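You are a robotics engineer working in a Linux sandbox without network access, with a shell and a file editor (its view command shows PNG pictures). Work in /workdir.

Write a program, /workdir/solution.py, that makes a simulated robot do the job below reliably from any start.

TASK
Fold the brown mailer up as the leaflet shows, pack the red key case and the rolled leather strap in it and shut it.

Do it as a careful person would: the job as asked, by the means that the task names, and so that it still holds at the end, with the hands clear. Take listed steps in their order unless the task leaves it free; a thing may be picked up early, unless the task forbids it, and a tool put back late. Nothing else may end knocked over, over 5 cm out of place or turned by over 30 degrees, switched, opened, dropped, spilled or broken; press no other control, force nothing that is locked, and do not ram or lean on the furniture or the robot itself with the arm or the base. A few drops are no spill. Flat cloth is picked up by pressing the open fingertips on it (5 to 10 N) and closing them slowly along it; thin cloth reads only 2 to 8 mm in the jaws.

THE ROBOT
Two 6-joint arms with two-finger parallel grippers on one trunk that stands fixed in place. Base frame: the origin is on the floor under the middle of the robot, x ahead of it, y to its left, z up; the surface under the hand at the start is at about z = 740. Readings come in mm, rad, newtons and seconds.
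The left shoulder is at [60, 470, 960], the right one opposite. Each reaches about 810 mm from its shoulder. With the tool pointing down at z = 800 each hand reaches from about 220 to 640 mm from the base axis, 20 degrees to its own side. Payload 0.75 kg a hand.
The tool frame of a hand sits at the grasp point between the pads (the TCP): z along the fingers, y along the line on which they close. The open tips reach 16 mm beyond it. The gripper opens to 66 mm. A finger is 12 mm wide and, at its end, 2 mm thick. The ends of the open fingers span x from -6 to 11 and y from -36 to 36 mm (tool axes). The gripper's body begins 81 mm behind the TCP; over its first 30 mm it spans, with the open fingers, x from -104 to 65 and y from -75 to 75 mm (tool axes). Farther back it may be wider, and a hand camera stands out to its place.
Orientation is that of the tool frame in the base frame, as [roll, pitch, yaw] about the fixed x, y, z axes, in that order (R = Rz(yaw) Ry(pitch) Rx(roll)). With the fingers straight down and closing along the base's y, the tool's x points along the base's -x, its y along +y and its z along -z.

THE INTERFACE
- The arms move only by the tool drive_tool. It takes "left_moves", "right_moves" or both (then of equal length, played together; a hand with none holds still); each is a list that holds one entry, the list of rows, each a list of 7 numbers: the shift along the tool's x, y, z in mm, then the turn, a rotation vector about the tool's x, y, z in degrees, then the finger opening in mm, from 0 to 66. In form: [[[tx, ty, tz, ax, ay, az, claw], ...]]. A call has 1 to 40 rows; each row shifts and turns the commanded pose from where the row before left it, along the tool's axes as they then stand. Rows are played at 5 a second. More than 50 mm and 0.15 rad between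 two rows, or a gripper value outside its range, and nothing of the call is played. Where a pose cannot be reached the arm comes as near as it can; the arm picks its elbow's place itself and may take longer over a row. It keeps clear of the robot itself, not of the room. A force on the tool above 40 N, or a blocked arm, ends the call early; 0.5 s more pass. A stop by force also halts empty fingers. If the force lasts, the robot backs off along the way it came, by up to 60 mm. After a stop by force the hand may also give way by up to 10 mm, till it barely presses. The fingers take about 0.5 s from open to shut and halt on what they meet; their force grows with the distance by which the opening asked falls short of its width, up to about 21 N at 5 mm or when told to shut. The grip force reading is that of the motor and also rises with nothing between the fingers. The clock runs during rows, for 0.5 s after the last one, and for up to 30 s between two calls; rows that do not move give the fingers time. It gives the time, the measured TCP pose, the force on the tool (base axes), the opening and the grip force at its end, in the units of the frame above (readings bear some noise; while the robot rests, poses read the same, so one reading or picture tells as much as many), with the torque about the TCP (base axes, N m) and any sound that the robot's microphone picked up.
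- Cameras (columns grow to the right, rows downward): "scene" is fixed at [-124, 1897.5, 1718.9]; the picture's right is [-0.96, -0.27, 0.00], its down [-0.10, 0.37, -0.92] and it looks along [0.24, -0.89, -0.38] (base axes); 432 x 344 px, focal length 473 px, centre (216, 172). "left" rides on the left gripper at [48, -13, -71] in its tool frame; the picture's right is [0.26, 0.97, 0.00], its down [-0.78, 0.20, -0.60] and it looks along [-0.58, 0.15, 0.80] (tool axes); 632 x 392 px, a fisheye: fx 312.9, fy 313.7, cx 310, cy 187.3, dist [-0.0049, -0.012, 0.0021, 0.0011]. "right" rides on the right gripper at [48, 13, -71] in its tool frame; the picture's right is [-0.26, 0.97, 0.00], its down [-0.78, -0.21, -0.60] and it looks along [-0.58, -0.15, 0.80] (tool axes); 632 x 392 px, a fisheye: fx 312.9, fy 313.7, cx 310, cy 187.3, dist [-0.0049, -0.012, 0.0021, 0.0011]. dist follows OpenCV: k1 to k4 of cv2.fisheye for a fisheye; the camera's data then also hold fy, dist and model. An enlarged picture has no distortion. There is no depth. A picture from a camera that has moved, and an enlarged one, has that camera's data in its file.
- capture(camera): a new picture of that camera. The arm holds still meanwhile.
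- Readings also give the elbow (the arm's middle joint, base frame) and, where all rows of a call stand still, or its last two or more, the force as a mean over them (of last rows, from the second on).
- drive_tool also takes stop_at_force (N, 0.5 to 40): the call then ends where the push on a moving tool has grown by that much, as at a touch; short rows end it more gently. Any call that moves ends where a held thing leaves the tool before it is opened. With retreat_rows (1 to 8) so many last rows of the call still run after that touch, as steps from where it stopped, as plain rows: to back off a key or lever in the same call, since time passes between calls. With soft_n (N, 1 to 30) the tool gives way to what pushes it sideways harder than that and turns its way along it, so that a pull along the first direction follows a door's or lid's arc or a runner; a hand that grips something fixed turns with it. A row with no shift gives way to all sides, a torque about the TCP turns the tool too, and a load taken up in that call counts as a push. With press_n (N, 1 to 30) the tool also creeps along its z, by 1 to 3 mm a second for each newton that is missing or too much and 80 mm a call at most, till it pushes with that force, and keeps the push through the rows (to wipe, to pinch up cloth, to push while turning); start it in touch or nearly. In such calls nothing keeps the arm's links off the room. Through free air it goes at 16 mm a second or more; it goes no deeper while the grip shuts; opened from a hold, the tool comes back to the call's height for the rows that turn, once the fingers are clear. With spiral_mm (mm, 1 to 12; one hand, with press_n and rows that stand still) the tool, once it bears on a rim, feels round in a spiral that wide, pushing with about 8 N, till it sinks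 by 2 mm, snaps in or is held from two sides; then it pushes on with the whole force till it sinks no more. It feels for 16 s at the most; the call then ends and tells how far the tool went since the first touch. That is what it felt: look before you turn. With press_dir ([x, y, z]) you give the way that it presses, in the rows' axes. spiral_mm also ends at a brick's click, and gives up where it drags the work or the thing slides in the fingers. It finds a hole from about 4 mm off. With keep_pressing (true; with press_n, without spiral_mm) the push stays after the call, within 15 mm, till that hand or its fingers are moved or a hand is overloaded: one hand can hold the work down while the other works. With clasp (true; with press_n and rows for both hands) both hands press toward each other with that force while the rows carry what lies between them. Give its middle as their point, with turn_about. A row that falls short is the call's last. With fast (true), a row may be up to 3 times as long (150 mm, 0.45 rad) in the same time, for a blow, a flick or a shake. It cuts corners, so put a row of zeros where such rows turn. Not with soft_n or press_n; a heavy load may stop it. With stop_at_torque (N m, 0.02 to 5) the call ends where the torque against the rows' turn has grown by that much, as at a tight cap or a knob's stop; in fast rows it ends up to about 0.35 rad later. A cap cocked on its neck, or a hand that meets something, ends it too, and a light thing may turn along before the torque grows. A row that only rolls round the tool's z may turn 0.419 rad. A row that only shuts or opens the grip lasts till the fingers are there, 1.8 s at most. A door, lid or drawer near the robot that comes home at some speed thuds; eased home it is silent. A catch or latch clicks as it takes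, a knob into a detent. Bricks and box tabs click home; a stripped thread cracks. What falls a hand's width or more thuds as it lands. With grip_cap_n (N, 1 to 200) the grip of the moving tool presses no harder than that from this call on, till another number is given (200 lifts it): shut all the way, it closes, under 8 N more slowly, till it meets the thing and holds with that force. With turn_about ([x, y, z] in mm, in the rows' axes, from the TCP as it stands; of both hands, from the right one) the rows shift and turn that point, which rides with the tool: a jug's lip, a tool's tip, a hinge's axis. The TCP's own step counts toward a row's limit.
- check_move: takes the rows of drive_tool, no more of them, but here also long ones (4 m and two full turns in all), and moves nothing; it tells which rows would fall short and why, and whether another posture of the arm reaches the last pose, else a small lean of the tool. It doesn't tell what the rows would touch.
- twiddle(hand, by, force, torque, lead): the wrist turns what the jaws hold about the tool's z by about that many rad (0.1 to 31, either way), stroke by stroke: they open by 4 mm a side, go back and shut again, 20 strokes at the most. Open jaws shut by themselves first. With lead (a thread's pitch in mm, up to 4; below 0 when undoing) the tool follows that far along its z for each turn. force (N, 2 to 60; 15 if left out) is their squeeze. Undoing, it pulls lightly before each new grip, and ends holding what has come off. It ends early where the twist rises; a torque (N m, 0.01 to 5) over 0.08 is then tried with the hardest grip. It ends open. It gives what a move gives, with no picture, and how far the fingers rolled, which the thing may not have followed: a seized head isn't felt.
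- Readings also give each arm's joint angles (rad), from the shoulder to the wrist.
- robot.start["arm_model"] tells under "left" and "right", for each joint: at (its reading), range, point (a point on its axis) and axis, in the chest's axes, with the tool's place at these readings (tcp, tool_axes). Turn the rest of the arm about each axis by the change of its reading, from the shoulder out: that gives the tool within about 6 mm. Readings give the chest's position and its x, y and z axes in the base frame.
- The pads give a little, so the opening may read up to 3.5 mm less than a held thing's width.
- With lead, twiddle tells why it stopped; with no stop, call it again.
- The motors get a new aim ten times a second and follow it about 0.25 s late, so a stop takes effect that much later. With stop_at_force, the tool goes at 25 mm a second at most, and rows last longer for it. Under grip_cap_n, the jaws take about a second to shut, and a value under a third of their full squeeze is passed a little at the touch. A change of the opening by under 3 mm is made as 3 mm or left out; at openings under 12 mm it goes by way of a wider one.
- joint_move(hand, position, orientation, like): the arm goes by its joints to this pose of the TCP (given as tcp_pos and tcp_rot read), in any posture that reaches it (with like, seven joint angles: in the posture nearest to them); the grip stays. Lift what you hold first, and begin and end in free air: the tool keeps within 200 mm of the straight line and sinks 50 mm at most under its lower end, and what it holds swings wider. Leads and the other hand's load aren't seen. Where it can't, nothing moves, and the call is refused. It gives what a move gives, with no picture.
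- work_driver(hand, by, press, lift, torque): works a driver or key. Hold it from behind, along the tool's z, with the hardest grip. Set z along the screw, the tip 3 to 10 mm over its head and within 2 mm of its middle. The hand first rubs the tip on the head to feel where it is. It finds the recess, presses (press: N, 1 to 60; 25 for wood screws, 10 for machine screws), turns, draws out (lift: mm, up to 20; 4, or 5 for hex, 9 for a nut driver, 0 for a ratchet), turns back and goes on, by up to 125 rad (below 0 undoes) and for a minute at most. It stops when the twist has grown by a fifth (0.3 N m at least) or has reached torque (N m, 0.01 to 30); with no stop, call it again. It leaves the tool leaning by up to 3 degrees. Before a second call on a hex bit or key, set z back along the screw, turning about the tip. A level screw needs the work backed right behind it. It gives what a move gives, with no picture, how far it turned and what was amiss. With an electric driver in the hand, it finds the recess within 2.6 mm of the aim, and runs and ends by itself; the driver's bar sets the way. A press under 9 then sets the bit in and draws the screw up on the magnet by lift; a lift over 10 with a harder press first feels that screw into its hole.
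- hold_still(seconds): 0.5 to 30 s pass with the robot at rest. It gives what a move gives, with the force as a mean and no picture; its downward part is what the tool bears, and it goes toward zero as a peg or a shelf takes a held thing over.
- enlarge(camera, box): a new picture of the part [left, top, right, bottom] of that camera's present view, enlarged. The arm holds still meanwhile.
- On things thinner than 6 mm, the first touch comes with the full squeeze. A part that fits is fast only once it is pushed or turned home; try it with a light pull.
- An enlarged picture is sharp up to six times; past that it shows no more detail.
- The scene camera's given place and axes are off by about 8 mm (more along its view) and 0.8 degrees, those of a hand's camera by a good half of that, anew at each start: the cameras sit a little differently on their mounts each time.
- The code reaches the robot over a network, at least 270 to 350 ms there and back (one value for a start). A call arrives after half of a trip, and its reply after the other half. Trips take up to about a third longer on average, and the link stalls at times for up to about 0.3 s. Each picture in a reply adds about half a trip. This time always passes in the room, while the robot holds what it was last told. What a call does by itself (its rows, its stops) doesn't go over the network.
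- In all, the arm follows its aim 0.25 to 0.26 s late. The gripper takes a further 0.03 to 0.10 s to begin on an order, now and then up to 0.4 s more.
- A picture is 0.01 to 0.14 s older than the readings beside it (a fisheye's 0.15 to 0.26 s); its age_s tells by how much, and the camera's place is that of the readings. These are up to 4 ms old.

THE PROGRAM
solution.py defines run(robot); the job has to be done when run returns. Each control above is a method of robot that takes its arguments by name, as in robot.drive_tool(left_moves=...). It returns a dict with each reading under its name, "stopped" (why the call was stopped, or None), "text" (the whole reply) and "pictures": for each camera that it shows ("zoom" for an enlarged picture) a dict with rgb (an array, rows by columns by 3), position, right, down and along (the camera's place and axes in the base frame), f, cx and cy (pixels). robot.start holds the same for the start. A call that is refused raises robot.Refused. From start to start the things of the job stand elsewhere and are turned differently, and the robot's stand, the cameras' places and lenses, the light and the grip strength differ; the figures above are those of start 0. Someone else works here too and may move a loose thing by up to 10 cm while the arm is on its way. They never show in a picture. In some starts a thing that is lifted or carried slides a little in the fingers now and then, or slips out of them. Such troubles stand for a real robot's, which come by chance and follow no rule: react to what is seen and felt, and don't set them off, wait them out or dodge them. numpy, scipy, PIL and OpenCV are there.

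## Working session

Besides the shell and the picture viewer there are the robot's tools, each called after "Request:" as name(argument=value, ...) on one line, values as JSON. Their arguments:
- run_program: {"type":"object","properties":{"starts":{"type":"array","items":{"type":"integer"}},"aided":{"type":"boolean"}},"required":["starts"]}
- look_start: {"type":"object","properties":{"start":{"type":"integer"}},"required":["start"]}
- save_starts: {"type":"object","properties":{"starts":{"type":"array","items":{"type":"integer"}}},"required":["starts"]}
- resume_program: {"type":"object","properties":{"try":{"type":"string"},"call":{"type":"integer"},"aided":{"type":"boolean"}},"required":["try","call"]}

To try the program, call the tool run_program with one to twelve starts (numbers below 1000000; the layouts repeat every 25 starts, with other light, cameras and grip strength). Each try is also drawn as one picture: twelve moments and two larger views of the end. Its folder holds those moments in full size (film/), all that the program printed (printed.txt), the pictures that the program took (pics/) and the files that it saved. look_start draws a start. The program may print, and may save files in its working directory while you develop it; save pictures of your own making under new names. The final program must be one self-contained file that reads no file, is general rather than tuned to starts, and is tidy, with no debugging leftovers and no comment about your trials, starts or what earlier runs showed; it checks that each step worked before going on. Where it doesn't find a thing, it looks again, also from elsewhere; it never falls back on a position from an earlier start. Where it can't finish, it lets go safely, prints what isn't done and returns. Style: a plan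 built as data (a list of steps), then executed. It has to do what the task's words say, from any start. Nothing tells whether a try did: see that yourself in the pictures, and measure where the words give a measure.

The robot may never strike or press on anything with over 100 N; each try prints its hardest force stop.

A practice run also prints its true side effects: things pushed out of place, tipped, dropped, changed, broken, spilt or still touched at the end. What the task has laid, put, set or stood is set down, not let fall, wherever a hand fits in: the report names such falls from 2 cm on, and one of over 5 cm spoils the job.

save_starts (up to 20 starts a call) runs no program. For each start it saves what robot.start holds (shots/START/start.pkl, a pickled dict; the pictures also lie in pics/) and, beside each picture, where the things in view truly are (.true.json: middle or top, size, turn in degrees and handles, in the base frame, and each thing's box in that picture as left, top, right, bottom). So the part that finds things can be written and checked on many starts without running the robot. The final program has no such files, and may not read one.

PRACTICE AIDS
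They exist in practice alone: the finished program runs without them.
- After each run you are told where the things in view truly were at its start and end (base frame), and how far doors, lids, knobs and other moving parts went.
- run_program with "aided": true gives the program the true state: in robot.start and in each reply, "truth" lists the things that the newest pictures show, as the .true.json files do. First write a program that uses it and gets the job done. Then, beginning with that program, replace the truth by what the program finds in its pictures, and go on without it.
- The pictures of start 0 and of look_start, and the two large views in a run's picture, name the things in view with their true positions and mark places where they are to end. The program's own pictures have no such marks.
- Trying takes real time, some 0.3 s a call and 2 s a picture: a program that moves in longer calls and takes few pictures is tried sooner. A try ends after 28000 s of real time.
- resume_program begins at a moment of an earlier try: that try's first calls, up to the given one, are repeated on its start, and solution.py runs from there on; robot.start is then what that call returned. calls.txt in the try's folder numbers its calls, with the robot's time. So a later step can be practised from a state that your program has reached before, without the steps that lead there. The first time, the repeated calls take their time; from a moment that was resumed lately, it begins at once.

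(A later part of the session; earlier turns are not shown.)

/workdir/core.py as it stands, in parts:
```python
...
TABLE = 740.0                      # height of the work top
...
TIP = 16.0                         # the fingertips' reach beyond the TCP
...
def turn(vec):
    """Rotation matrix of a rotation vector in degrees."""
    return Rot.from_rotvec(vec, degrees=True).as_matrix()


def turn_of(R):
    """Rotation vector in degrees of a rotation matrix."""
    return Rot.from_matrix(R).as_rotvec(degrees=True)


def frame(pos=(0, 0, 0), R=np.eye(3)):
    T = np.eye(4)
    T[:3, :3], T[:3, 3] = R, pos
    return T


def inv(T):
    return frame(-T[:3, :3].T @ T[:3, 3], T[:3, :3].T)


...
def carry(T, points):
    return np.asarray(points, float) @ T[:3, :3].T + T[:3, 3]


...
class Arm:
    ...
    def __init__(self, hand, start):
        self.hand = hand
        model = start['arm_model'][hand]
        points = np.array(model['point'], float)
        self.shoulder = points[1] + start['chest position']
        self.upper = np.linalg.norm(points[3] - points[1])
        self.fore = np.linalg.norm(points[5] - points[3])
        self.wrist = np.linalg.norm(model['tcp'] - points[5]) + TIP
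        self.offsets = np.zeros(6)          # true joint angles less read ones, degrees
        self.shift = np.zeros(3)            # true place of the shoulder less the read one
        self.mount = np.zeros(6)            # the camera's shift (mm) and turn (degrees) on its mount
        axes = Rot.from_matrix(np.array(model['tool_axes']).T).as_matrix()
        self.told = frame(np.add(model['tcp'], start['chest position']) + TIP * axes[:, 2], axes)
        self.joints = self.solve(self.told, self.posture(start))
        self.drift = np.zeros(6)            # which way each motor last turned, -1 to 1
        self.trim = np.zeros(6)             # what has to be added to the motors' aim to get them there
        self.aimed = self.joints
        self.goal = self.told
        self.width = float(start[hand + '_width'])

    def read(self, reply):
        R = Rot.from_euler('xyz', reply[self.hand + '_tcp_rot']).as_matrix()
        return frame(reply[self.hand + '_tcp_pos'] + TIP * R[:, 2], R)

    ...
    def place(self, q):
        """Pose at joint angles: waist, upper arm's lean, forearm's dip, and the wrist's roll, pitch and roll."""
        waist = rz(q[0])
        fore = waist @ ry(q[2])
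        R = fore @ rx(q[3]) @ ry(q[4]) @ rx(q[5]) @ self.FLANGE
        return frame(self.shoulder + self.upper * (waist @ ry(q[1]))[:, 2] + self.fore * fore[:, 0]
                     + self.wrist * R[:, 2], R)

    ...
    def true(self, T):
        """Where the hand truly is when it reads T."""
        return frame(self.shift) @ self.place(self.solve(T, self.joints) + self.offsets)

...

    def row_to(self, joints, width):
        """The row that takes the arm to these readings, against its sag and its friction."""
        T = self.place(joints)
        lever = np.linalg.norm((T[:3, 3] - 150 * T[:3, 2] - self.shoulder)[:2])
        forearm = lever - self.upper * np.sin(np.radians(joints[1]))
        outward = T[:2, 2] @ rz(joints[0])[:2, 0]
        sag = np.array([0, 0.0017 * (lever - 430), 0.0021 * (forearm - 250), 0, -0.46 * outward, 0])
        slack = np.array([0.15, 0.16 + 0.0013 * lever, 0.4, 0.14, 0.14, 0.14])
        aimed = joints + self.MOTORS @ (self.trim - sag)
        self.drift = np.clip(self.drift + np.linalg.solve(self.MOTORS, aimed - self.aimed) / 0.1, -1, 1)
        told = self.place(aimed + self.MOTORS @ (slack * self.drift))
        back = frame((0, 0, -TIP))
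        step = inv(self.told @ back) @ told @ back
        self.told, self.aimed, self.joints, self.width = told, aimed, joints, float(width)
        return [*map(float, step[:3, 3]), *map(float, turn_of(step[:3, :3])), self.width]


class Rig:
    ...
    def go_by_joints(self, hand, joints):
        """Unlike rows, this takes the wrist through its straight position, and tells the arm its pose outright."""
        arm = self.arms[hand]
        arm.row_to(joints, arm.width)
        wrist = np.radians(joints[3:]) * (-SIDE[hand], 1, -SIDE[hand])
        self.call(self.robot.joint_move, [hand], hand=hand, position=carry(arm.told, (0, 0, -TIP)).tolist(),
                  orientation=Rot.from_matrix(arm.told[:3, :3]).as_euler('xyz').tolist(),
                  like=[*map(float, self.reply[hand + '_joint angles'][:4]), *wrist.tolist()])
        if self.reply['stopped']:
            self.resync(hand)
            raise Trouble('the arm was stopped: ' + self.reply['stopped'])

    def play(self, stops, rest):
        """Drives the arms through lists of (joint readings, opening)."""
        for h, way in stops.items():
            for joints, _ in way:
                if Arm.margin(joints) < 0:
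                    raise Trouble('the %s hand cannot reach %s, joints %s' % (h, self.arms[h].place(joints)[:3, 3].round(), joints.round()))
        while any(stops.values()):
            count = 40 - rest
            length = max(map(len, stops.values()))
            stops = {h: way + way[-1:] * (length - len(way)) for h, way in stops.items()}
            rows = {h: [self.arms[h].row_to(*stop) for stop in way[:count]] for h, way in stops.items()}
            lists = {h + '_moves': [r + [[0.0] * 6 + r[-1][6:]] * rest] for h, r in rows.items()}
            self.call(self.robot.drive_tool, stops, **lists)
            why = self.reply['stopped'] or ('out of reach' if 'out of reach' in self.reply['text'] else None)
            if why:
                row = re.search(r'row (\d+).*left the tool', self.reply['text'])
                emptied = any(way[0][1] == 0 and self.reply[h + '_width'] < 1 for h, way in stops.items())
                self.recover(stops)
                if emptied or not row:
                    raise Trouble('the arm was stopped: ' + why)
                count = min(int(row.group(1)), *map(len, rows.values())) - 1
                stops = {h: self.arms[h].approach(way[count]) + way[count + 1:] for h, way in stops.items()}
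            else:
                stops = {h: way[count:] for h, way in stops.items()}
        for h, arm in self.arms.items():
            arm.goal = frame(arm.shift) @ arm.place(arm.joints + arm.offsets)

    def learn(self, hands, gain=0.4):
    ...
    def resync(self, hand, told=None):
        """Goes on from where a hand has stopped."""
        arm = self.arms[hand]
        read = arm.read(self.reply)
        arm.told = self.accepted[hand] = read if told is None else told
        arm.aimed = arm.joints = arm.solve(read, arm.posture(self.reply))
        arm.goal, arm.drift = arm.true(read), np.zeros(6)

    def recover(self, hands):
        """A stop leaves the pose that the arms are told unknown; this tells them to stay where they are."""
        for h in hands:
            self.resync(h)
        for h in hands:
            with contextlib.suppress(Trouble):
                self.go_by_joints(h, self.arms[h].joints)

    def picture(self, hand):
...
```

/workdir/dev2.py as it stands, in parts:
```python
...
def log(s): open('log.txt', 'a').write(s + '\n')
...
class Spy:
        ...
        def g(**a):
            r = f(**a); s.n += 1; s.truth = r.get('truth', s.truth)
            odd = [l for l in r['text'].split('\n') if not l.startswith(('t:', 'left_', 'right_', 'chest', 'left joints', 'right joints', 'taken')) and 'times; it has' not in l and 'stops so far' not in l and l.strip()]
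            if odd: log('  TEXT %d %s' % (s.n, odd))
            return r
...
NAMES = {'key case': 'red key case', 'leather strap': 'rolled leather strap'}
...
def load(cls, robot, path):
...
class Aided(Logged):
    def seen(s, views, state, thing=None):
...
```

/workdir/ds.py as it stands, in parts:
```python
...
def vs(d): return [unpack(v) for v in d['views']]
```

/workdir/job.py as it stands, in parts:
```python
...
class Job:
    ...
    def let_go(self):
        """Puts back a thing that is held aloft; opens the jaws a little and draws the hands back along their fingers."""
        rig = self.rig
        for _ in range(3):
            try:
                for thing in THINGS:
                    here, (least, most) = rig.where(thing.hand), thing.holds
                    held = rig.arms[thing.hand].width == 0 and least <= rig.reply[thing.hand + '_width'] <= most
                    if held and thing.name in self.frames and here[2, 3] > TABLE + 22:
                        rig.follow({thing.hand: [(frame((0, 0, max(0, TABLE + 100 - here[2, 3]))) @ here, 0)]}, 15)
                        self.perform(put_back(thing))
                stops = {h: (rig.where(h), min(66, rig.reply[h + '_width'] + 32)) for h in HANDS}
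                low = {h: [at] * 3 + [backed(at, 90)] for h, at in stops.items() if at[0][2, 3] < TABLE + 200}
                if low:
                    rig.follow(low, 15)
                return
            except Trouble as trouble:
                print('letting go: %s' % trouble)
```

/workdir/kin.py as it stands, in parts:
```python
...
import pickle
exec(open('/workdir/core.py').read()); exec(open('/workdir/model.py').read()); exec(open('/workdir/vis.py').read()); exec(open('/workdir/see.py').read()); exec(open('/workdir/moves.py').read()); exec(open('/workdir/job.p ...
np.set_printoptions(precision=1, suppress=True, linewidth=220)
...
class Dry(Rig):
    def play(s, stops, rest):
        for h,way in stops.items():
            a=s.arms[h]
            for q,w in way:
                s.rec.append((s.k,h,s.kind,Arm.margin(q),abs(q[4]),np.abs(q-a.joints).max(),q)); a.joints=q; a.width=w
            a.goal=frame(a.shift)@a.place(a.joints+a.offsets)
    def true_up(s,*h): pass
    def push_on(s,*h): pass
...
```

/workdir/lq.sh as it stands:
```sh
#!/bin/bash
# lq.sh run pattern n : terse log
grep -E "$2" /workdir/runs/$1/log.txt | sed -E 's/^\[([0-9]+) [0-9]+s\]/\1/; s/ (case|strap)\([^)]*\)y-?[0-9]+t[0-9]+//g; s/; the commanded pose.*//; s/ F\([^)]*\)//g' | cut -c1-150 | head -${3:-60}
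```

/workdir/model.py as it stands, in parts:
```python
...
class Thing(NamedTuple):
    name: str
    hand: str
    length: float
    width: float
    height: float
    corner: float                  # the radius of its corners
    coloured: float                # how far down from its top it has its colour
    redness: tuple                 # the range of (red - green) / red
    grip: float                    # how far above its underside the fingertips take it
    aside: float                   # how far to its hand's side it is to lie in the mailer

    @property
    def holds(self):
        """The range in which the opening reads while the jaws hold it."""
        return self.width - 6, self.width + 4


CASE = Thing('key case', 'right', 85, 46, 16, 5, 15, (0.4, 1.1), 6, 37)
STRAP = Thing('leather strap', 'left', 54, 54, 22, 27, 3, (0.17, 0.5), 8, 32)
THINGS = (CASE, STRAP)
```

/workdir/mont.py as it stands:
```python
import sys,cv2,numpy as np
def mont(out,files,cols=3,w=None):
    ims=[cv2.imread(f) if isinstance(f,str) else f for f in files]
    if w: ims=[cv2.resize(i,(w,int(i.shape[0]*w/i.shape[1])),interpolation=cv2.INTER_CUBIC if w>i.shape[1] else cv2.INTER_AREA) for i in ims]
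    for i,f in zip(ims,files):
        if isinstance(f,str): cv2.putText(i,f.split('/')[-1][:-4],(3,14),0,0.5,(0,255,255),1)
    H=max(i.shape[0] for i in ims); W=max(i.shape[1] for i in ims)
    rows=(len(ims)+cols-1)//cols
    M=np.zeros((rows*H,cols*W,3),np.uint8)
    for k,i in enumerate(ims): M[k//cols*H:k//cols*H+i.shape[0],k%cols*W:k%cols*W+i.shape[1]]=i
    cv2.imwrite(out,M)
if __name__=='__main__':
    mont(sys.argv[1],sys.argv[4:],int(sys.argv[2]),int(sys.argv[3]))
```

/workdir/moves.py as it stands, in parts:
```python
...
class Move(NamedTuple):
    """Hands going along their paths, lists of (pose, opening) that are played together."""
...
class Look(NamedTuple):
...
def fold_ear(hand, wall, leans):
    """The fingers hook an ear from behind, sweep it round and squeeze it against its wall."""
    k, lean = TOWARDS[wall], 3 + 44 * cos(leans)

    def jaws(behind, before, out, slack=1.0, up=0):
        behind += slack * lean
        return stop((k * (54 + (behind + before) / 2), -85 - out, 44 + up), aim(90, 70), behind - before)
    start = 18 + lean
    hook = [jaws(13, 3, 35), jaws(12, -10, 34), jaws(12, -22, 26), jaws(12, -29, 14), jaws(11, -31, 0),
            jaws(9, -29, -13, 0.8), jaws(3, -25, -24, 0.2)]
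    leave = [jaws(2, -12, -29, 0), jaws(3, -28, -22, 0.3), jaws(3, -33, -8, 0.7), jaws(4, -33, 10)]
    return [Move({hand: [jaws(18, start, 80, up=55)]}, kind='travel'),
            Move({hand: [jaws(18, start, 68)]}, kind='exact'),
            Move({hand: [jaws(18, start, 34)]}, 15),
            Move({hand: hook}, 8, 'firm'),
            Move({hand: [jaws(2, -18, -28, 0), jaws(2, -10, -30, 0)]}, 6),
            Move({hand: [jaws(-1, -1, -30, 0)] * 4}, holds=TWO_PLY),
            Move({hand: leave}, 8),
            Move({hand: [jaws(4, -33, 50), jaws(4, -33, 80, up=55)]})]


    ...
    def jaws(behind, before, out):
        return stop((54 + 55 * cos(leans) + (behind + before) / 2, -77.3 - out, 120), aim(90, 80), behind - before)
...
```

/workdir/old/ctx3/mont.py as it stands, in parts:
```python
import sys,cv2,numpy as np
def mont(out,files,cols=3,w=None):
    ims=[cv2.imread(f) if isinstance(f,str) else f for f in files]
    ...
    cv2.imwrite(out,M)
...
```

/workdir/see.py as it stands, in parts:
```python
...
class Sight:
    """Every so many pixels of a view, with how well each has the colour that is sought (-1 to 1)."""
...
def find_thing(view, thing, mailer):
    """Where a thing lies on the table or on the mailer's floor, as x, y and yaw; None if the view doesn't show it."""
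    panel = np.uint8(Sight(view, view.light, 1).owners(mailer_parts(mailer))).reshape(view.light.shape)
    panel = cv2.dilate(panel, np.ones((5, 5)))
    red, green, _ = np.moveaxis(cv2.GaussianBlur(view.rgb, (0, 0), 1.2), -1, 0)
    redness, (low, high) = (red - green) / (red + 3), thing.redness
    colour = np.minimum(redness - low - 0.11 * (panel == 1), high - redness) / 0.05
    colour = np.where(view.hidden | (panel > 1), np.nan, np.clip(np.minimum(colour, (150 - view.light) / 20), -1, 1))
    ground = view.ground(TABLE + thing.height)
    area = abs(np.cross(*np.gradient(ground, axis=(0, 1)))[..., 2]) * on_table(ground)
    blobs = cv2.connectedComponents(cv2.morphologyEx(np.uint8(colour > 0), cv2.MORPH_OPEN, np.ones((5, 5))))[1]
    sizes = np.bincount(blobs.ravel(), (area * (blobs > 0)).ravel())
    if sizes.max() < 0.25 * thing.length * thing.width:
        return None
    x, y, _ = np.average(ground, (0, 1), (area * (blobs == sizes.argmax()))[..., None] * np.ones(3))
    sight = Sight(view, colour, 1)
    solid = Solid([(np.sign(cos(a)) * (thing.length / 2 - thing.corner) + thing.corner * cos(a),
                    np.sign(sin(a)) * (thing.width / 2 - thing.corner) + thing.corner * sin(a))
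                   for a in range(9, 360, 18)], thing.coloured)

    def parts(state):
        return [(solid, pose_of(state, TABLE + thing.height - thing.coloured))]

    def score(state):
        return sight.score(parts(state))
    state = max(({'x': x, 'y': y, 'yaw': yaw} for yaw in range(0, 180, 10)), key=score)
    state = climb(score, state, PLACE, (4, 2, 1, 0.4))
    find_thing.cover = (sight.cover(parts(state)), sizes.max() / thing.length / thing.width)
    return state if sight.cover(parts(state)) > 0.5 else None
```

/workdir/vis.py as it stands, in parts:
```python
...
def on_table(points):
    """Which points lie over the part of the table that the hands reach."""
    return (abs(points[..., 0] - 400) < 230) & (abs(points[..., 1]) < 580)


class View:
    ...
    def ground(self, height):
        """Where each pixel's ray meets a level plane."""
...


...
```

```bash
cd /workdir; cat tt.py | head -30; cat ds.py | head -20; python3 - <<'E'
import pickle,glob,cv2,numpy as np
ims=[]
for r,ks in (('47',[0]),('51',[0,2,3,5]),('54',[0])):
    L=[f for f in sorted(glob.glob('runs/074_start%s/ds_*.pkl'%r)) if pickle.load(open(f,'rb'))['tag']=='leather strap']
    for k in ks:
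        d=pickle.load(open(L[k],'rb')); im=cv2.imdecode(np.frombuffer(d['views'][0]['png'],np.uint8),1)[...,::-1]; ims.append(cv2.resize(im,None,fx=.7,fy=.7,interpolation=cv2.INTER_AREA))
cv2.imwrite('pics/tmp.png',np.vstack([np.hstack(ims[:3]),np.hstack(ims[3:])]))
E
```

```text
__name__='x'
exec(open('/workdir/tv.py').read())
for r in sorted(glob.glob('runs/05[7-8]*')+glob.glob('runs/061*')):
  for f in sorted(glob.glob(r+'/ds_*.pkl')):
    d=pickle.load(open(f,'rb'))
    if not(d['tag'] in ('park','key case','leather strap') or d['tag']=='look' and d['index'] in (11,12,13,14)): continue
    T={x['name']:x for x in d['truth']}; o=''
    for v in vs(d):
      for th in THINGS:
        if d['tag']!='look' and th.hand!=v.arm.hand: continue
        find_thing.cover=(0,0); t0=time.time(); s=find_thing(v,th,tstate(d)[0]); t=T.get(NAMES[th.name])
        if t is None: o+=' | notruth %s'%(s,); continue
        c=carry(d['G'],t['centre']); o+=' | %s%s%s '%(v.arm.hand[0],th.name[0].upper(),'in' if abs(c[1])<100 else '')
        o+=('None' if s is None else '%.0f %.0f %.0f'%(s['x']-c[0],s['y']-c[1],wrap(s['yaw']-t['yaw'],180)*(th is CASE)))+' (%.2f %.1f)'%find_thing.cover
    print(r[6:],f[-7:-4],d['tag'][:4],o,'%.1fs'%(time.time()-t0))
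import pickle,glob,sys,time
for f in ('core','model','vis','see','moves','job'): exec(open('/workdir/%s.py'%f).read())
exec(open('/workdir/dev2.py').read())
from mont import mont
def ld(r,n): return pickle.load(open('/workdir/runs/%s/ds_%03d.pkl'%(r,int(n)),'rb'))
def vs(d): return [unpack(v) for v in d['views']]
```

View /workdir/pics/tmp.png

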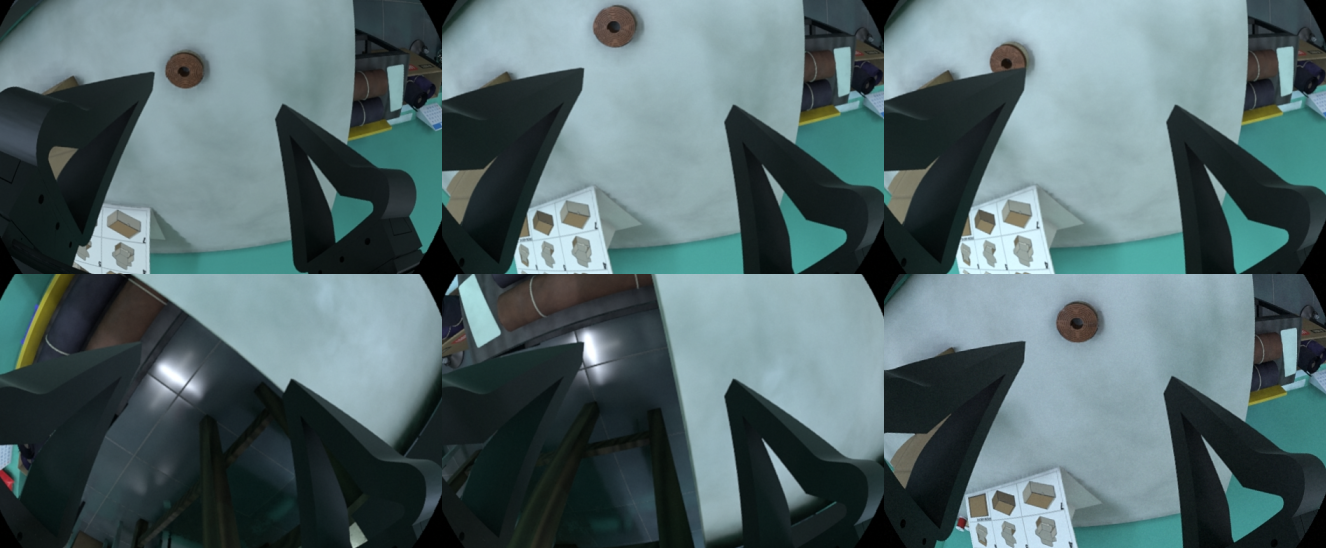

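```bash
cd /workdir; for s in 43 66 44; do echo "-- $s"; ./lq.sh 074_start$s 's7 ([4-9]|1[01])[a-z] ' 7;  done;  echo; grep -B3 -A16 '== 17' runs/074_start44/log.txt | sed -E 's/^\[([0-9]+) [0-9]+s\]/\1/; s/ (case|strap)\([^)]*\)y-?[0-9]+t[0-9]+//g; s/ F\([^)]*\)//g' | cut -c1-150
```

```text
-- 43
180 s7 4f box(424 -12 1)y0t0  |r e(0 4 3) w2.0
181 s7 5t box(424 -13 0)y0t0  |l e(1 1 -3) w0.0
185 s7 6e box(424 -14 1)y0t0  |l e(-1 0 -1) w0.0
186 s7 7p  |l e(0 0 1) w0.0
190 s7 8f box(432 -25 2)y-5t2 back=93 front=92 LbackE=103 |l e(33 30 -1) w31.9
191 s7 9p box(431 -25 0)y-5t0 back=91 front=91 |l e(12 13 -2) w12.6
192 s7 10p box(430 -25 0)y-4t0 LbackE=60 |l e(14 15 -2) w0.0
-- 66
220 s7 4f box(423 -15 1)y0t0  |r e(-2 5 3) w2.0
221 s7 5t box(423 -16 1)y0t0  |l e(1 2 -2) w0.0
223 s7 6e box(423 -17 1)y0t0  |l e(-1 1 0) w0.0
224 s7 7p  |l e(-1 0 0) w0.0
228 s7 8f box(431 -29 2)y-6t1 back=93 front=93 LbackE=104 |l e(33 30 -1) w32.3
229 s7 9p box(431 -29 1)y-6t0 front=91 |l e(11 12 -1) w12.2
230 s7 10p box(430 -29 0)y-5t0 LbackE=78 |l e(14 15 -1) w0.0
-- 44
188 s7 4f box(426 -18 0)y0t0  |r e(1 2 3) w1.9
189 s7 5t box(426 -17 0)y0t0  |l e(-1 2 -1) w0.0
191 s7 6e box(427 -17 0)y0t0  |l e(1 0 0) w0.0
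192 s7 7p  |l e(-1 -2 0) w0.0
195 s7 8f box(430 -20 1)y-2t0 back=92 front=90 LbackE=131 |l e(13 9 -1) w31.8
196 s7 9p box(428 -19 1)y-1t0 back=87 LbackE=164 |l e(8 5 -1) w10.9
197 s7 10p box(429 -19 1)y-1t0 back=89 LbackE=172 |l e(6 4 -1) w6.1

421 s16 0t  |l e(-3 0 1) w65.8 |r e(0 0 3) w65.4
423 look 
  SEE cover 0.968 (382 -12 0.8) e(0.5 0.4 -0.2) Lwing 94/92 Ltop 80/92 Linner 95/87 Rwing 94/93 Rinner 92/86
== 17 tuck in the flap (call 423)
424 s17 0t  |r e(0 -1 1) w65.4 |l e(-2 1 -1) w0.0
426 s17 1e box(378 -17 0)y1t0  |r e(0 0 -1) w65.4 |l e(-1 0 0) w0.0
427 s17 2p box(377 -17 0)y2t0  |l e(0 0 -1) w0.0
428 s17 3p flap=119 lid=9 |r e(0 2 3) w65.6
  TEXT 429 ['stopped in row 12 (right hand): the held thing left the tool; the commanded pose is now the measured one']
431 s17 4p box(375 -17 0)y2t0 back=91 flap=130 lid=30 |r e(3 2 5) w39.2
  TEXT 432 ['stopped in row 2 (right hand): the held thing left the tool; the commanded pose is now the measured one']
  TEXT 433 ['stopped (right hand): the held thing left the tool; the commanded pose is now the measured one']
434 s17 5p box(362 -16 0)y2t0 flap=141 |r e(5 4 18) w35.0
435 s17 6p box(363 -16 0)y2t0 flap=148 lid=51 |r e(6 7 18) w35.7
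436 s17 7p box(356 -16 0)y1t0 flap=138 lid=43 |r e(8 6 19) w46.1
437 s17 8p box(352 -17 0)y1t0 flap=129 lid=48 |r e(12 6 23) w61.8
438 s17 9p box(345 -19 0)y1t0 flap=122 lid=30 |r e(6 3 12) w61.3 |l e(1 0 3) w0.0
439 s17 10p box(343 -41 0)y2t0 flap=85 lid=19 |r e(2 3 11) w60.8 |l e(3 2 5) w0.0
440 s17 0t  |l e(1 -3 7) w65.9 |r e(1 1 9) w65.8
442 look 
```

```bash
cd /workdir; cat > an4.py <<'E'
import re,sys,collections
rows=collections.defaultdict(list)
for run in sys.argv[1:]:
    A={}; seen=set(); box=None
    for l in open('runs/%s/log.txt'%run):
        if not l.startswith('['): continue
        for k,v in re.findall(r'(\w+)=(-?\d+)',l): A[k]=int(v)
        m=re.search(r'box\((-?\d+) (-?\d+) (-?\d+)\)y(-?\d+)',l)
        if m: box=[int(x) for x in m.groups()]
        m=re.search(r' s([67]) (8|16)f .* e\((-?\d+) (-?\d+)',l)
        if m and m.group(1,2) not in seen:
            seen.add(m.group(1,2)); w='back' if m.group(2)=='8' else 'front'; k='RL'[m.group(1)=='7']+w+'E'
            rows[k].append('%d/%d/%s,%s/y%d'%(A[k],A[w],m.group(3),m.group(4),box[3]))
for k,v in rows.items(): print(k,*v)
E
python3 an4.py $(ls -d runs/069_start* runs/074_start* | grep -v 074_start45| xargs -n1 basename)
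```

```text
RbackE 133/90/8,-10/y1 131/81/1,1/y1 129/89/6,-5/y1 127/86/8,-6/y2 126/86/6,-5/y1 131/85/2,-1/y1 136/87/0,0/y1 131/83/1,2/y0 133/88/2,-2/y1 132/86/2,-2/y2 130/89/7,-6/y1 135/88/2,-1/y1 133/84/1,-1/y0 130/86/5,-5/y2 127/87/7,-7/y1 130/90/5,-8/y2 129/86/7,-7/y2 132/86/4,-5/y1 128/85/5,-7/y2 132/87/6,-7/y0 125/86/6,-7/y2
RfrontE 144/90/2,-3/y0 127/90/1,-2/y1 141/89/3,-4/y0 136/89/3,-2/y1 129/89/4,-3/y-1 131/90/2,-1/y1 136/89/2,-2/y1 129/89/2,-3/y0 133/89/5,-4/y1 134/90/3,-4/y1 140/90/2,-3/y0 137/90/4,-3/y1 129/89/1,-2/y1 134/88/3,-1/y1 134/89/3,-3/y0 138/89/2,-2/y1 134/89/3,-2/y1 132/89/3,-3/y0 132/90/6,-3/y1 138/90/5,-2/y0 130/90/4,-2/y1
LbackE 134/92/6,6/y-1 138/90/6,3/y0 132/90/7,11/y-1 120/89/8,7/y-2 130/92/14,11/y-3 125/89/8,7/y-1 129/92/12,12/y0 133/91/7,7/y-2 125/88/7,7/y-1 124/92/14,12/y-1 133/92/12,10/y-2 123/92/14,11/y-1 103/93/33,30/y-5 131/92/13,9/y-2 123/92/11,10/y-1 133/92/10,9/y-1 130/92/11,9/y-2 126/87/8,6/y-2 120/89/9,9/y-1 128/88/8,8/y-2 104/93/33,30/y-6
LfrontE 143/89/4,2/y-1 144/90/4,1/y0 147/90/3,3/y-1 127/90/5,4/y0 143/90/4,4/y-2 134/89/4,3/y0 145/90/5,4/y0 144/90/3,3/y-1 133/89/4,3/y0 134/90/6,2/y-1 139/90/7,4/y-1 136/89/5,3/y-1 145/90/4,2/y-1 145/90/6,2/y-1 132/89/6,2/y0 143/89/3,2/y0 142/89/5,2/y-1 129/90/4,4/y-1 129/90/2,2/y0 134/90/4,4/y-1 142/90/3,3/y-1
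```

```bash
cd /workdir; cat > an5.py <<'E'
import re,sys
for run in sys.argv[1:]:
    A={}; out=[]; on=False; box=[0]
    for l in open('runs/%s/log.txt'%run):
        if l.startswith('== 17'): on=True
        if l.startswith('== 18'): break
        if on and 'left the tool' in l: out.append('!')
        if not l.startswith('['): continue
        for k,v in re.findall(r'(\w+)=(-?\d+)',l): A[k]=int(v)
        m=re.search(r'box\((-?\d+) (-?\d+) (-?\d+)\)y(-?\d+)',l)
        if m: box=[int(x) for x in m.groups()]
        m=re.search(r' s17 ([2-8])\w .*? e\((-?\d+) (-?\d+) (-?\d+)',l)
        if m and m.group(1)=='2': x0=box[0]; out.append('| b%d l%d f%d:'%(A['back'],A.get('lid',0),A['flap']))
        elif m: out.append('%d/%d(%s,%s)'%(A.get('lid',0),A['flap'],m.group(2),m.group(4))+(' dx%d'%(box[0]-x0) if m.group(1)=='8' else ''))
    if out: print(run[-2:],*out)
E
python3 an5.py $(ls -d runs/069_start* runs/074_start* | xargs -n1 basename)
```

```text
25 | b89 l0 f61: 10/116(0,3) ! 33/128(2,5) ! 49/129(1,9) 77/125(-4,3) 74/104(2,7) 90/89(3,4) dx-2
27 | b90 l1 f61: 8/116(1,3) 24/126(9,13) ! 52/126(0,6) 78/121(-2,3) 75/102(3,6) 90/90(6,4) dx3
28 | b90 l0 f60: 9/112(2,6) ! 32/120(2,10) ! 53/124(-2,6) 76/119(-3,4) 74/102(3,6) 87/93(3,6) dx4
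30 | b89 l0 f60: 9/116(0,2) 28/124(5,11) ! 49/130(1,9) 77/125(-4,4) 77/101(2,5) 91/89(4,3) dx0
31 | b90 l0 f60: 9/118(1,5) 24/123(7,16) ! 45/132(2,11) 76/129(-3,4) 74/102(1,6) 91/89(2,4) dx-1
32 | b90 l1 f61: 9/115(3,5) ! 29/128(5,7) ! 48/130(2,8) 75/126(-2,5) 75/101(2,5) 89/91(5,5) dx0
38 | b91 l0 f61: 10/114(2,4) 30/120(4,12) ! 52/123(0,8) 78/116(-3,4) 76/100(3,5) 90/90(4,4) dx3
40 | b91 l1 f60: 11/121(2,4) ! 25/134(6,7) 42/136(4,10) 74/135(-1,5) 72/118(3,6) 91/88(4,3) dx-1
42 | b89 l0 f60: 11/116(2,5) 27/125(5,12) ! 50/130(0,7) 76/125(-4,4) 76/101(0,3) 90/90(3,4) dx0
43 | b90 l1 f61: 10/114(0,3) ! 31/127(4,8) 51/129(1,7) 78/124(-4,2) 77/100(2,4) 91/88(2,3) dx0
44 | b89 l0 f61: 9/119(0,3) ! 30/130(3,5) ! ! 30/141(5,18) 51/148(6,18) 43/138(8,19) 48/129(12,23) dx-25 | b91 l19 f85: 29/112(-5,5) 40/115(-1,7) 53/126(1,7) 78/122(-4,3) 75/101(2,6) 88/92(3,6) dx0Traceback (most recent call last):
  File "/workdir/an5.py", line 4, in <module>
    for l in open('runs/%s/log.txt'%run):
             ~~~~^^^^^^^^^^^^^^^^^^^^^^^
FileNotFoundError: [Errno 2] No such file or directory: 'runs/074_start45/log.txt'
```

```bash
cd /workdir; python3 - <<'E'
s=open('core.py').read()
def rep(old,new):
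    global s
    assert s.count(old)==1,(s.count(old),old); s=s.replace(old,new)
rep("        self.goal = self.told\n","")
rep('''    def read(self, reply):
''','''    @property
    def goal(self):
        """The true pose that the hand was last sent to."""
        return frame(self.shift) @ self.place(self.joints + self.offsets)

    def read(self, reply):
''')
rep('''    def row_to(self, joints, width):
        """The row that takes the arm to these readings, against its sag and its friction."""
''','''    def command(self, joints):
        """The pose to tell the arm so that it comes to these readings, against its sag and its friction."""
''')
rep('''        told = self.place(aimed + self.MOTORS @ (slack * self.drift))
        back = frame((0, 0, -TIP))
        step = inv(self.told @ back) @ told @ back
        self.told, self.aimed, self.joints, self.width = told, aimed, joints, float(width)
        return [*map(float, step[:3, 3]), *map(float, turn_of(step[:3, :3])), self.width]
''','''        self.aimed, self.joints = aimed, joints
        return self.place(aimed + self.MOTORS @ (slack * self.drift))

    def row_to(self, joints, width):
        """The row that takes the arm to these readings, or as far as a row may."""
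        tcp = frame((0, 0, -TIP))
        step = inv(self.told @ tcp) @ self.command(joints) @ tcp
        shift, rotation = step[:3, 3], turn_of(step[:3, :3])
        row = np.r_[shift, rotation] / max(1, np.linalg.norm(shift) / 49, np.linalg.norm(rotation) / 8.4)
        self.told, self.width = self.told @ tcp @ frame(row[:3], turn(row[3:])) @ inv(tcp), float(width)
        return [*row.tolist(), self.width]
''')
rep("        arm.row_to(joints, arm.width)\n","        arm.told = arm.command(joints)\n")
rep('''        for h, arm in self.arms.items():
            arm.goal = frame(arm.shift) @ arm.place(arm.joints + arm.offsets)
''','')
rep("        arm.goal, arm.drift = arm.true(read), np.zeros(6)\n","        arm.drift = np.zeros(6)\n")
rep('''            with contextlib.suppress(Trouble):
                self.go_by_joints(h, self.arms[h].joints)
''','''            for _ in range(3):
                with contextlib.suppress(Trouble):
                    self.go_by_joints(h, self.arms[h].joints)
                    break
''')
open('core.py','w').write(s)
s=open('moves.py').read()
rep("jaws(9, -29, -13, 0.8), jaws(3, -25, -24, 0.2)]","jaws(9, -29, -13, 0.8), jaws(8, -25, -24, 0.3)]")
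rep("Move({hand: [jaws(2, -18, -28, 0), jaws(2, -10, -30, 0)]}, 6)","Move({hand: [jaws(5, -18, -28, 0), jaws(2, -10, -30, 0)]}, 6)")
open('moves.py','w').write(s)
s=open('kin.py').read()
rep("            a.goal=frame(a.shift)@a.place(a.joints+a.offsets)\n","")
open('kin.py','w').write(s)
s=open('see.py').read()
rep('''    if sizes.max() < 0.25 * thing.length * thing.width:
        return None
    x, y, _ = np.average(ground, (0, 1), (area * (blobs == sizes.argmax()))[..., None] * np.ones(3))
''','''
    def lies_on_top(blob):
        around = cv2.dilate(np.uint8(blob), np.ones((41, 41))) > blob
        find_thing.ring.append(((red > 95) | (panel > 0))[around].mean())
        return ((red > 95) | (panel > 0))[around].mean() > 0.4
    find_thing.ring = []
    large = [blobs == k for k in np.argsort(-sizes) if sizes[k] > 0.25 * thing.length * thing.width]
    blob = next(filter(lies_on_top, large), None)
    if blob is None:
        return None
    x, y, _ = np.average(ground, (0, 1), (area * blob)[..., None] * np.ones(3))
''')
open('see.py','w').write(s)
E
grep -n "\.goal" vis.py dev2.py job.py | head
cat > tt2.py <<'E'
__name__='x'
exec(open('/workdir/ds.py').read())
good=[];
for r in sorted(glob.glob('runs/074*')+glob.glob('runs/069*')):
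  for f in sorted(glob.glob(r+'/ds_*.pkl')):
    d=pickle.load(open(f,'rb'))
    if not(d['tag'] in ('key case','leather strap') or d['tag']=='look' and d['index'] in (12,13)): continue
    T={x['name']:x for x in d['truth']}; th=THINGS[d['index']-12]
    for v in vs(d):
        s=find_thing(v,th,d['measures']); t=T.get(NAMES[th.name]); c=carry(d['G'],t['centre']) if t else None
        e=np.hypot(s['x']-c[0],s['y']-c[1]) if s and t else None
        if e is not None and e<13: good.append((round(find_thing.ring[-1],2),d['tag'][:4]))
        if e is None or e>=13 or len(find_thing.ring)>1: print(r[5:],f[-7:-4],d['tag'][:4],v.arm.hand,s and (round(s['x']),round(s['y'])),e and round(e),np.round(find_thing.ring,2).tolist())
print(len(good),sorted(good)[:12])
E
timeout 560 python3 tt2.py
```

```text
vis.py:183:        arms[h].goal = arms[h].true(arms[h].place(arms[h].joints))
dev2.py:62:            W = rig.where(h); g = rig.arms[h].goal; B = inv(box)
job.py:107:            self.frames['goal'] = frame((step.goal, LANE, TABLE))
job.py:149:        if step.goal:
job.py:150:            hoped.update(x=step.goal, y=LANE, yaw=0)
069_start25 329 look right None None []
069_start27 332 look right None None []
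069_start28 332 look right None None []
069_start30 330 look left (405, -60) 18 [1.0]
069_start30 330 look right None None []
069_start31 341 look right None None []
069_start32 352 look right None None []
069_start38 332 look right None None []
069_start40 351 key  right (470, -499) 24 [0.6]
069_start40 355 look right (420, 587) 1098 [0.49]
069_start40 377 look right (420, 591) 637 [0.49]
069_start42 324 look right None None []
074_start43 359 look right (400, 595) 644 [0.48]
074_start44 338 look right None None []
074_start46 346 look right None None []
074_start47 328 look right None None []
074_start47 330 leat left (468, 559) 302 [0.5]
074_start47 336 look left None None []
074_start47 338 leat left (468, 559) 302 [0.49]
074_start47 344 look left None None []
074_start48 329 look right None None []
074_start49 330 look left (398, -62) 19 [1.0]
074_start49 330 look right None None []
074_start49 351 look right (384, 15) 3 [0.38, 1.0]
074_start51 317 key  right None None []
074_start51 319 key  right None None []
074_start51 343 look right (387, 603) 653 [0.51]
074_start51 347 leat left (340, 227) 32 [0.79]
074_start51 353 leat left (438, 564) 379 [0.52]
074_start51 355 leat left None None [0.15]
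074_start51 361 leat left (438, 566) 381 [0.51]
074_start51 363 leat left None None []
074_start51 369 leat left (437, 564) 379 [0.52]
074_start51 371 leat left None None []
074_start51 377 leat left (438, 566) 381 [0.51]
074_start51 379 leat left None None []
074_start51 385 leat left (439, 565) 381 [0.51]
074_start51 387 leat left None None [0.13]
074_start54 337 look right None None []
074_start66 404 look right None None []
183 [(np.float64(0.52), 'leat'), (np.float64(0.58), 'key '), (np.float64(0.59), 'key '), (np.float64(0.62), 'key '), (np.float64(0.65), 'key '), (np.float64(0.67), 'key '), (np.float64(0.68), 'key '), (np.float64(0.68), 'key '), (np.float64(0.69), 'key '), (np.float64(0.7), 'key '), (np.float64(0.72), 'look'), (np.float64(0.73), 'key ')]
```

```bash
cd /workdir; sed -i '183d' vis.py; sed -n 176,186p vis.py; cat > tt3.py <<'E'
__name__='x'
exec(open('/workdir/ds.py').read())
for r in sorted(glob.glob('runs/074*')+glob.glob('runs/069*')):
  o={}
  for f in sorted(glob.glob(r+'/ds_*.pkl')):
    d=pickle.load(open(f,'rb'))
    if d['tag'] in ('key case','leather strap') and d['tag'] not in o:
        v=vs(d)[0]; g=v.ground(TABLE); grey=np.uint8((v.light>100)&(abs(v.warm)<25))
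        P=cv2.connectedComponents(cv2.morphologyEx(grey,cv2.MORPH_OPEN,np.ones((5,5))))[1]; k=np.bincount(P[P>0]).argmax(); p=g[(P==k)&(abs(g[...,0]-400)<150)]
        o[d['tag']]=round(np.percentile(abs(p[:,1]),99.9))
  print(r[-2:],*o.values(),end=' | ')
E
python3 tt3.py
```

```text
            out += [(carry(model, middle) - carry(seen, middle)) / 0.5, turn_of(model[:3, :3] @ seen[:3, :3].T) / 0.15]
        return np.concatenate(out)
    x = np.concatenate([np.zeros(3)] + [np.r_[arms[h].offsets, arms[h].shift, arms[h].mount] for h in HANDS])
    fit = least_squares(misses, x, loss='soft_l1', f_scale=3)
    pose, errors = unpack(fit.x)
    for h in HANDS:
        arms[h].offsets, arms[h].shift, arms[h].mount = np.split(errors[h], [6, 9])
    return pose, np.sqrt(np.mean(fit.fun[30:] ** 2))


# Views of the blank: azimuth from the arm's own, tilt, spin, distance, and the point looked at (u, v to the hand's side)
25 641 557 | 26 | 27 643 552 | 28 642 555 | 29 | 30 649 549 | 31 649 549 | 32 647 551 | 38 647 550 | 40 647 549 | 41 645 | 42 643 552 | 43 647 548 | 44 642 555 | 45 | 46 643 551 | 47 658 541 | 48 645 552 | 49 644 552 | 51 651 548 | 54 639 561 | 66 645 551 | 
```

```bash
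cd /workdir; python3 - <<'E'
def rep(old,new):
    global s
    assert s.count(old)==1,(s.count(old),old); s=s.replace(old,new)
s=open('see.py').read()
a=s.index("\n    def lies_on_top(blob):"); b=s.index("    sight = Sight(view, colour, 1)\n")
s=s[:a]+'''    if sizes.max() < 0.25 * thing.length * thing.width:
        return None
    x, y, _ = np.average(ground, (0, 1), (area * (blobs == sizes.argmax()))[..., None] * np.ones(3))
'''+s[b:]
open('see.py','w').write(s)
s=open('vis.py').read()
rep("    return (abs(points[..., 0] - 400) < 230) & (abs(points[..., 1]) < 580)\n","    x, y = points[..., 0], points[..., 1]\n    return (170 < x) & (x < 630) & (-590 < y) & (y < 490)\n")
open('vis.py','w').write(s)
s=open('tt2.py').read()
s=s.replace("good.append((round(find_thing.ring[-1],2),d['tag'][:4]))","good.append(round(e))").replace(" or len(find_thing.ring)>1","").replace(",np.round(find_thing.ring,2).tolist()","").replace("if e is None or e>=13:","if (e is None and (s or d['tag']!='look')) or (e or 0)>=13:").replace("sorted(good)[:12]","np.mean(good)")
open('tt2.py','w').write(s)
E
timeout 560 python3 tt2.py; sed -n '76,200p' vis.py
```

```text
069_start30 330 look left (405, -60) 18
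069_start40 351 key  right (476, -495) 31
074_start49 330 look left (398, -62) 19
074_start51 317 key  right None None
074_start51 319 key  right None None
074_start51 347 leat left (340, 227) 32
074_start51 355 leat left None None
074_start51 363 leat left None None
074_start51 371 leat left None None
074_start51 379 leat left None None
074_start51 387 leat left None None
190 4.121052631578947
    """The hand's pose, with axes R, that shows the target just above the fingertips in its picture."""
    mount = camera_mount(hand)
    ray = mount[:3, :3] @ [0, -0.2, 0.98]
    return frame(target - R @ (mount[:3, 3] + distance * ray), R)


# ---------------------------------------------------------------- the flat blank

RIM = [[(-106, 0), (-107.5, 5.5), (-111.5, 9.5), (-117, 11), (-117, 86), (-115.5, 86), (-113, 110), (-99.5, 135),
        (-61, 135)],
       [(-55.3, 137), (-55.3, 152.5), (-51, 152.5), (-48.5, 219.8), (-39, 219.8)], [(-18, 219.8), (18, 219.8)],
       [(39, 219.8), (48.5, 219.8), (51, 152.5), (55.3, 152.5), (55.3, 137)],
       [(61, 135), (99.5, 135), (113, 110), (115, 92)],
       [(123, 92), (126, 98), (137, 112), (150, 123), (165, 131.5), (197, 131.5), (215.5, 78), (222.5, 78),
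        (222.5, 72.5), (259, 72.5), (266.7, 71), (273.1, 66.6), (277.5, 60.2), (279, 52.5), (279, 0)]]


def rim_points():
    points, normals = [], []
    for line in RIM:
        for a, b in zip(np.array(line[:-1], float), np.array(line[1:], float)):
            length = np.linalg.norm(b - a)
            n, t = max(1, int(length / 5)), (b - a) / length
            for p in a + np.outer((np.arange(n) + 0.5) / n, b - a):
                for s in (1, -1):
                    points.append([p[0], s * p[1], 3])
                    normals.append([-t[1], s * t[0], 0])
    return np.array(points), np.array(normals)


RIM_POINTS, RIM_NORMALS = rim_points()


def rim_score(view, T, margin):
    """How well the blank at pose(s) T in the camera's frame has card just inside its rim and none outside."""
    def at(points):
        return sample(view.card, view.pixels(np.einsum('...ij,pj->...pi', T[..., :3, :3], points) + T[..., None, :3, 3]))
    inside = at(RIM_POINTS - margin * RIM_NORMALS)
    return np.nansum(inside - at(RIM_POINTS + margin * RIM_NORMALS), -1) + 0.3 * np.nansum(inside, -1)


def search_blank(view):
    """The blank's rough pose in the base frame."""
    eye = inv(view.pose())
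    best = frame((350, -50, TABLE))
    for reach, stride, swing, notch, margin in ((190, 15, 72, 8, 14), (20, 5, 8, 2, 7)):
        shifts = np.arange(-reach, reach + 1, stride)
        found = []
        for yaw in heading(best) + np.arange(-swing, swing + 1, notch):
            poses = np.array([frame(best[:3, 3] + (x, y, 0), rz(yaw)) for x in shifts for y in shifts])
            scores = rim_score(view, eye @ poses, margin)
            found.append((scores.max(), poses[scores.argmax()]))
        best = max(found, key=lambda f: f[0])[1]
    return best


def fit_blank(view, guess, swing):
    """The flat blank's pose in the camera's frame, from its rim; None if the picture doesn't show it."""
    T = inv(view.pose()) @ guess
    angles = np.arange(-swing, swing + 0.1)
    poses = np.array([frame(R=turn((a, b, c))) @ T for a in angles for b in angles for c in (-swing / 2, 0, swing / 2)])
    T = poses[rim_score(view, poses, 4).argmax()]
    along = np.cross(RIM_NORMALS, [0, 0, 1])
    for radius in (14, 10, 6, 4, 3, 3):
        here = view.pixels(carry(T, RIM_POINTS))
        normal = (view.pixels(carry(T, RIM_POINTS + along)) - here) @ [[0, 1], [-1, 0]]
        outward = view.pixels(carry(T, RIM_POINTS + RIM_NORMALS)) - here
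        normal *= (np.sign((normal * outward).sum(1)) / np.linalg.norm(normal, axis=1))[:, None]
        spots = np.arange(-radius - 1, radius + 1.1, 0.5)
        profile = sample(view.warm, here[:, None] + spots[None, :, None] * normal[:, None])
        drop, spots = profile[:, :-4] - profile[:, 4:], spots[2:-2]
        seen = ~np.isnan(drop).any(1)
        drop = np.nan_to_num(drop)
        weight = np.clip(drop - 0.6 * drop.max(1)[:, None], 0, None) * (abs(spots - spots[drop.argmax(1)][:, None]) < 2.1)
        edge = here + ((weight @ spots) / (weight.sum(1) + 1e-9))[:, None] * normal
        good = seen & (drop.max(1) > 8)
        if good.sum() < 40:
            return None

        def misses(x):
            moved = frame(x[:3], turn(x[3:] / 5)) @ T
            return ((view.pixels(carry(moved, RIM_POINTS[good])) - edge[good]) * normal[good]).sum(1)
        fit = least_squares(misses, np.zeros(6), loss='cauchy', f_scale=max(0.6, radius / 6))
        T = frame(fit.x[:3], turn(fit.x[3:] / 5)) @ T
    return T if (abs(fit.fun) < 1).sum() > max(40, 0.7 * seen.sum()) else None


def calibrate(arms, sightings, box):
    """Fits the arms' errors and the blank's pose to sightings (view, blank in the camera's frame)."""
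    spread = np.array([0.7, 0.7, 0.7, 3, 3, 3, 8, 4, 4, 4, 4, 4, 0.4, 0.4, 0.4])

    def unpack(x):
        return (frame(box[:3, 3] + (x[0], x[1], 0), rz(heading(box) + x[2])),
                {h: x[3 + 15 * k:18 + 15 * k] for k, h in enumerate(HANDS)})

    def misses(x):
        pose, errors = unpack(x)
        out = [errors[h] / spread for h in HANDS]
        for view, seen in sightings:
            model = inv(view.pose(errors[view.arm.hand])) @ pose
            middle = carry(inv(seen), (0, 0, 0.8 * np.linalg.norm(seen[:3, 3])))
            out += [(carry(model, middle) - carry(seen, middle)) / 0.5, turn_of(model[:3, :3] @ seen[:3, :3].T) / 0.15]
        return np.concatenate(out)
    x = np.concatenate([np.zeros(3)] + [np.r_[arms[h].offsets, arms[h].shift, arms[h].mount] for h in HANDS])
    fit = least_squares(misses, x, loss='soft_l1', f_scale=3)
    pose, errors = unpack(fit.x)
    for h in HANDS:
        arms[h].offsets, arms[h].shift, arms[h].mount = np.split(errors[h], [6, 9])
    return pose, np.sqrt(np.mean(fit.fun[30:] ** 2))


# Views of the blank: azimuth from the arm's own, tilt, spin, distance, and the point looked at (u, v to the hand's side)
SURVEY = [(0, 0, 0, 300, (50, 30)), (0, 5, 75, 260, (50, 60)), (0, 30, 80, 240, (60, 60)), (35, 30, 60, 230, (60, 60)),
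          (30, 25, -10, 230, (20, 50)), (0, 28, -70, 230, (40, 60)), (-35, 30, -70, 240, (40, 60)),
          (0, -5, -50, 230, (40, 110))]


def park_pose(hand):
    return frame((300, 300 * SIDE[hand], 950), aim(-40 * SIDE[hand], 0))


def survey(rig):
    """Finds the flat blank, and learns the arms' errors from pictures of it; begins anew if they don't agree."""
    rig.follow({h: [(park_pose(h), 66)] for h in HANDS}, pace=40)
    box = frame((350, -100, TABLE))
```

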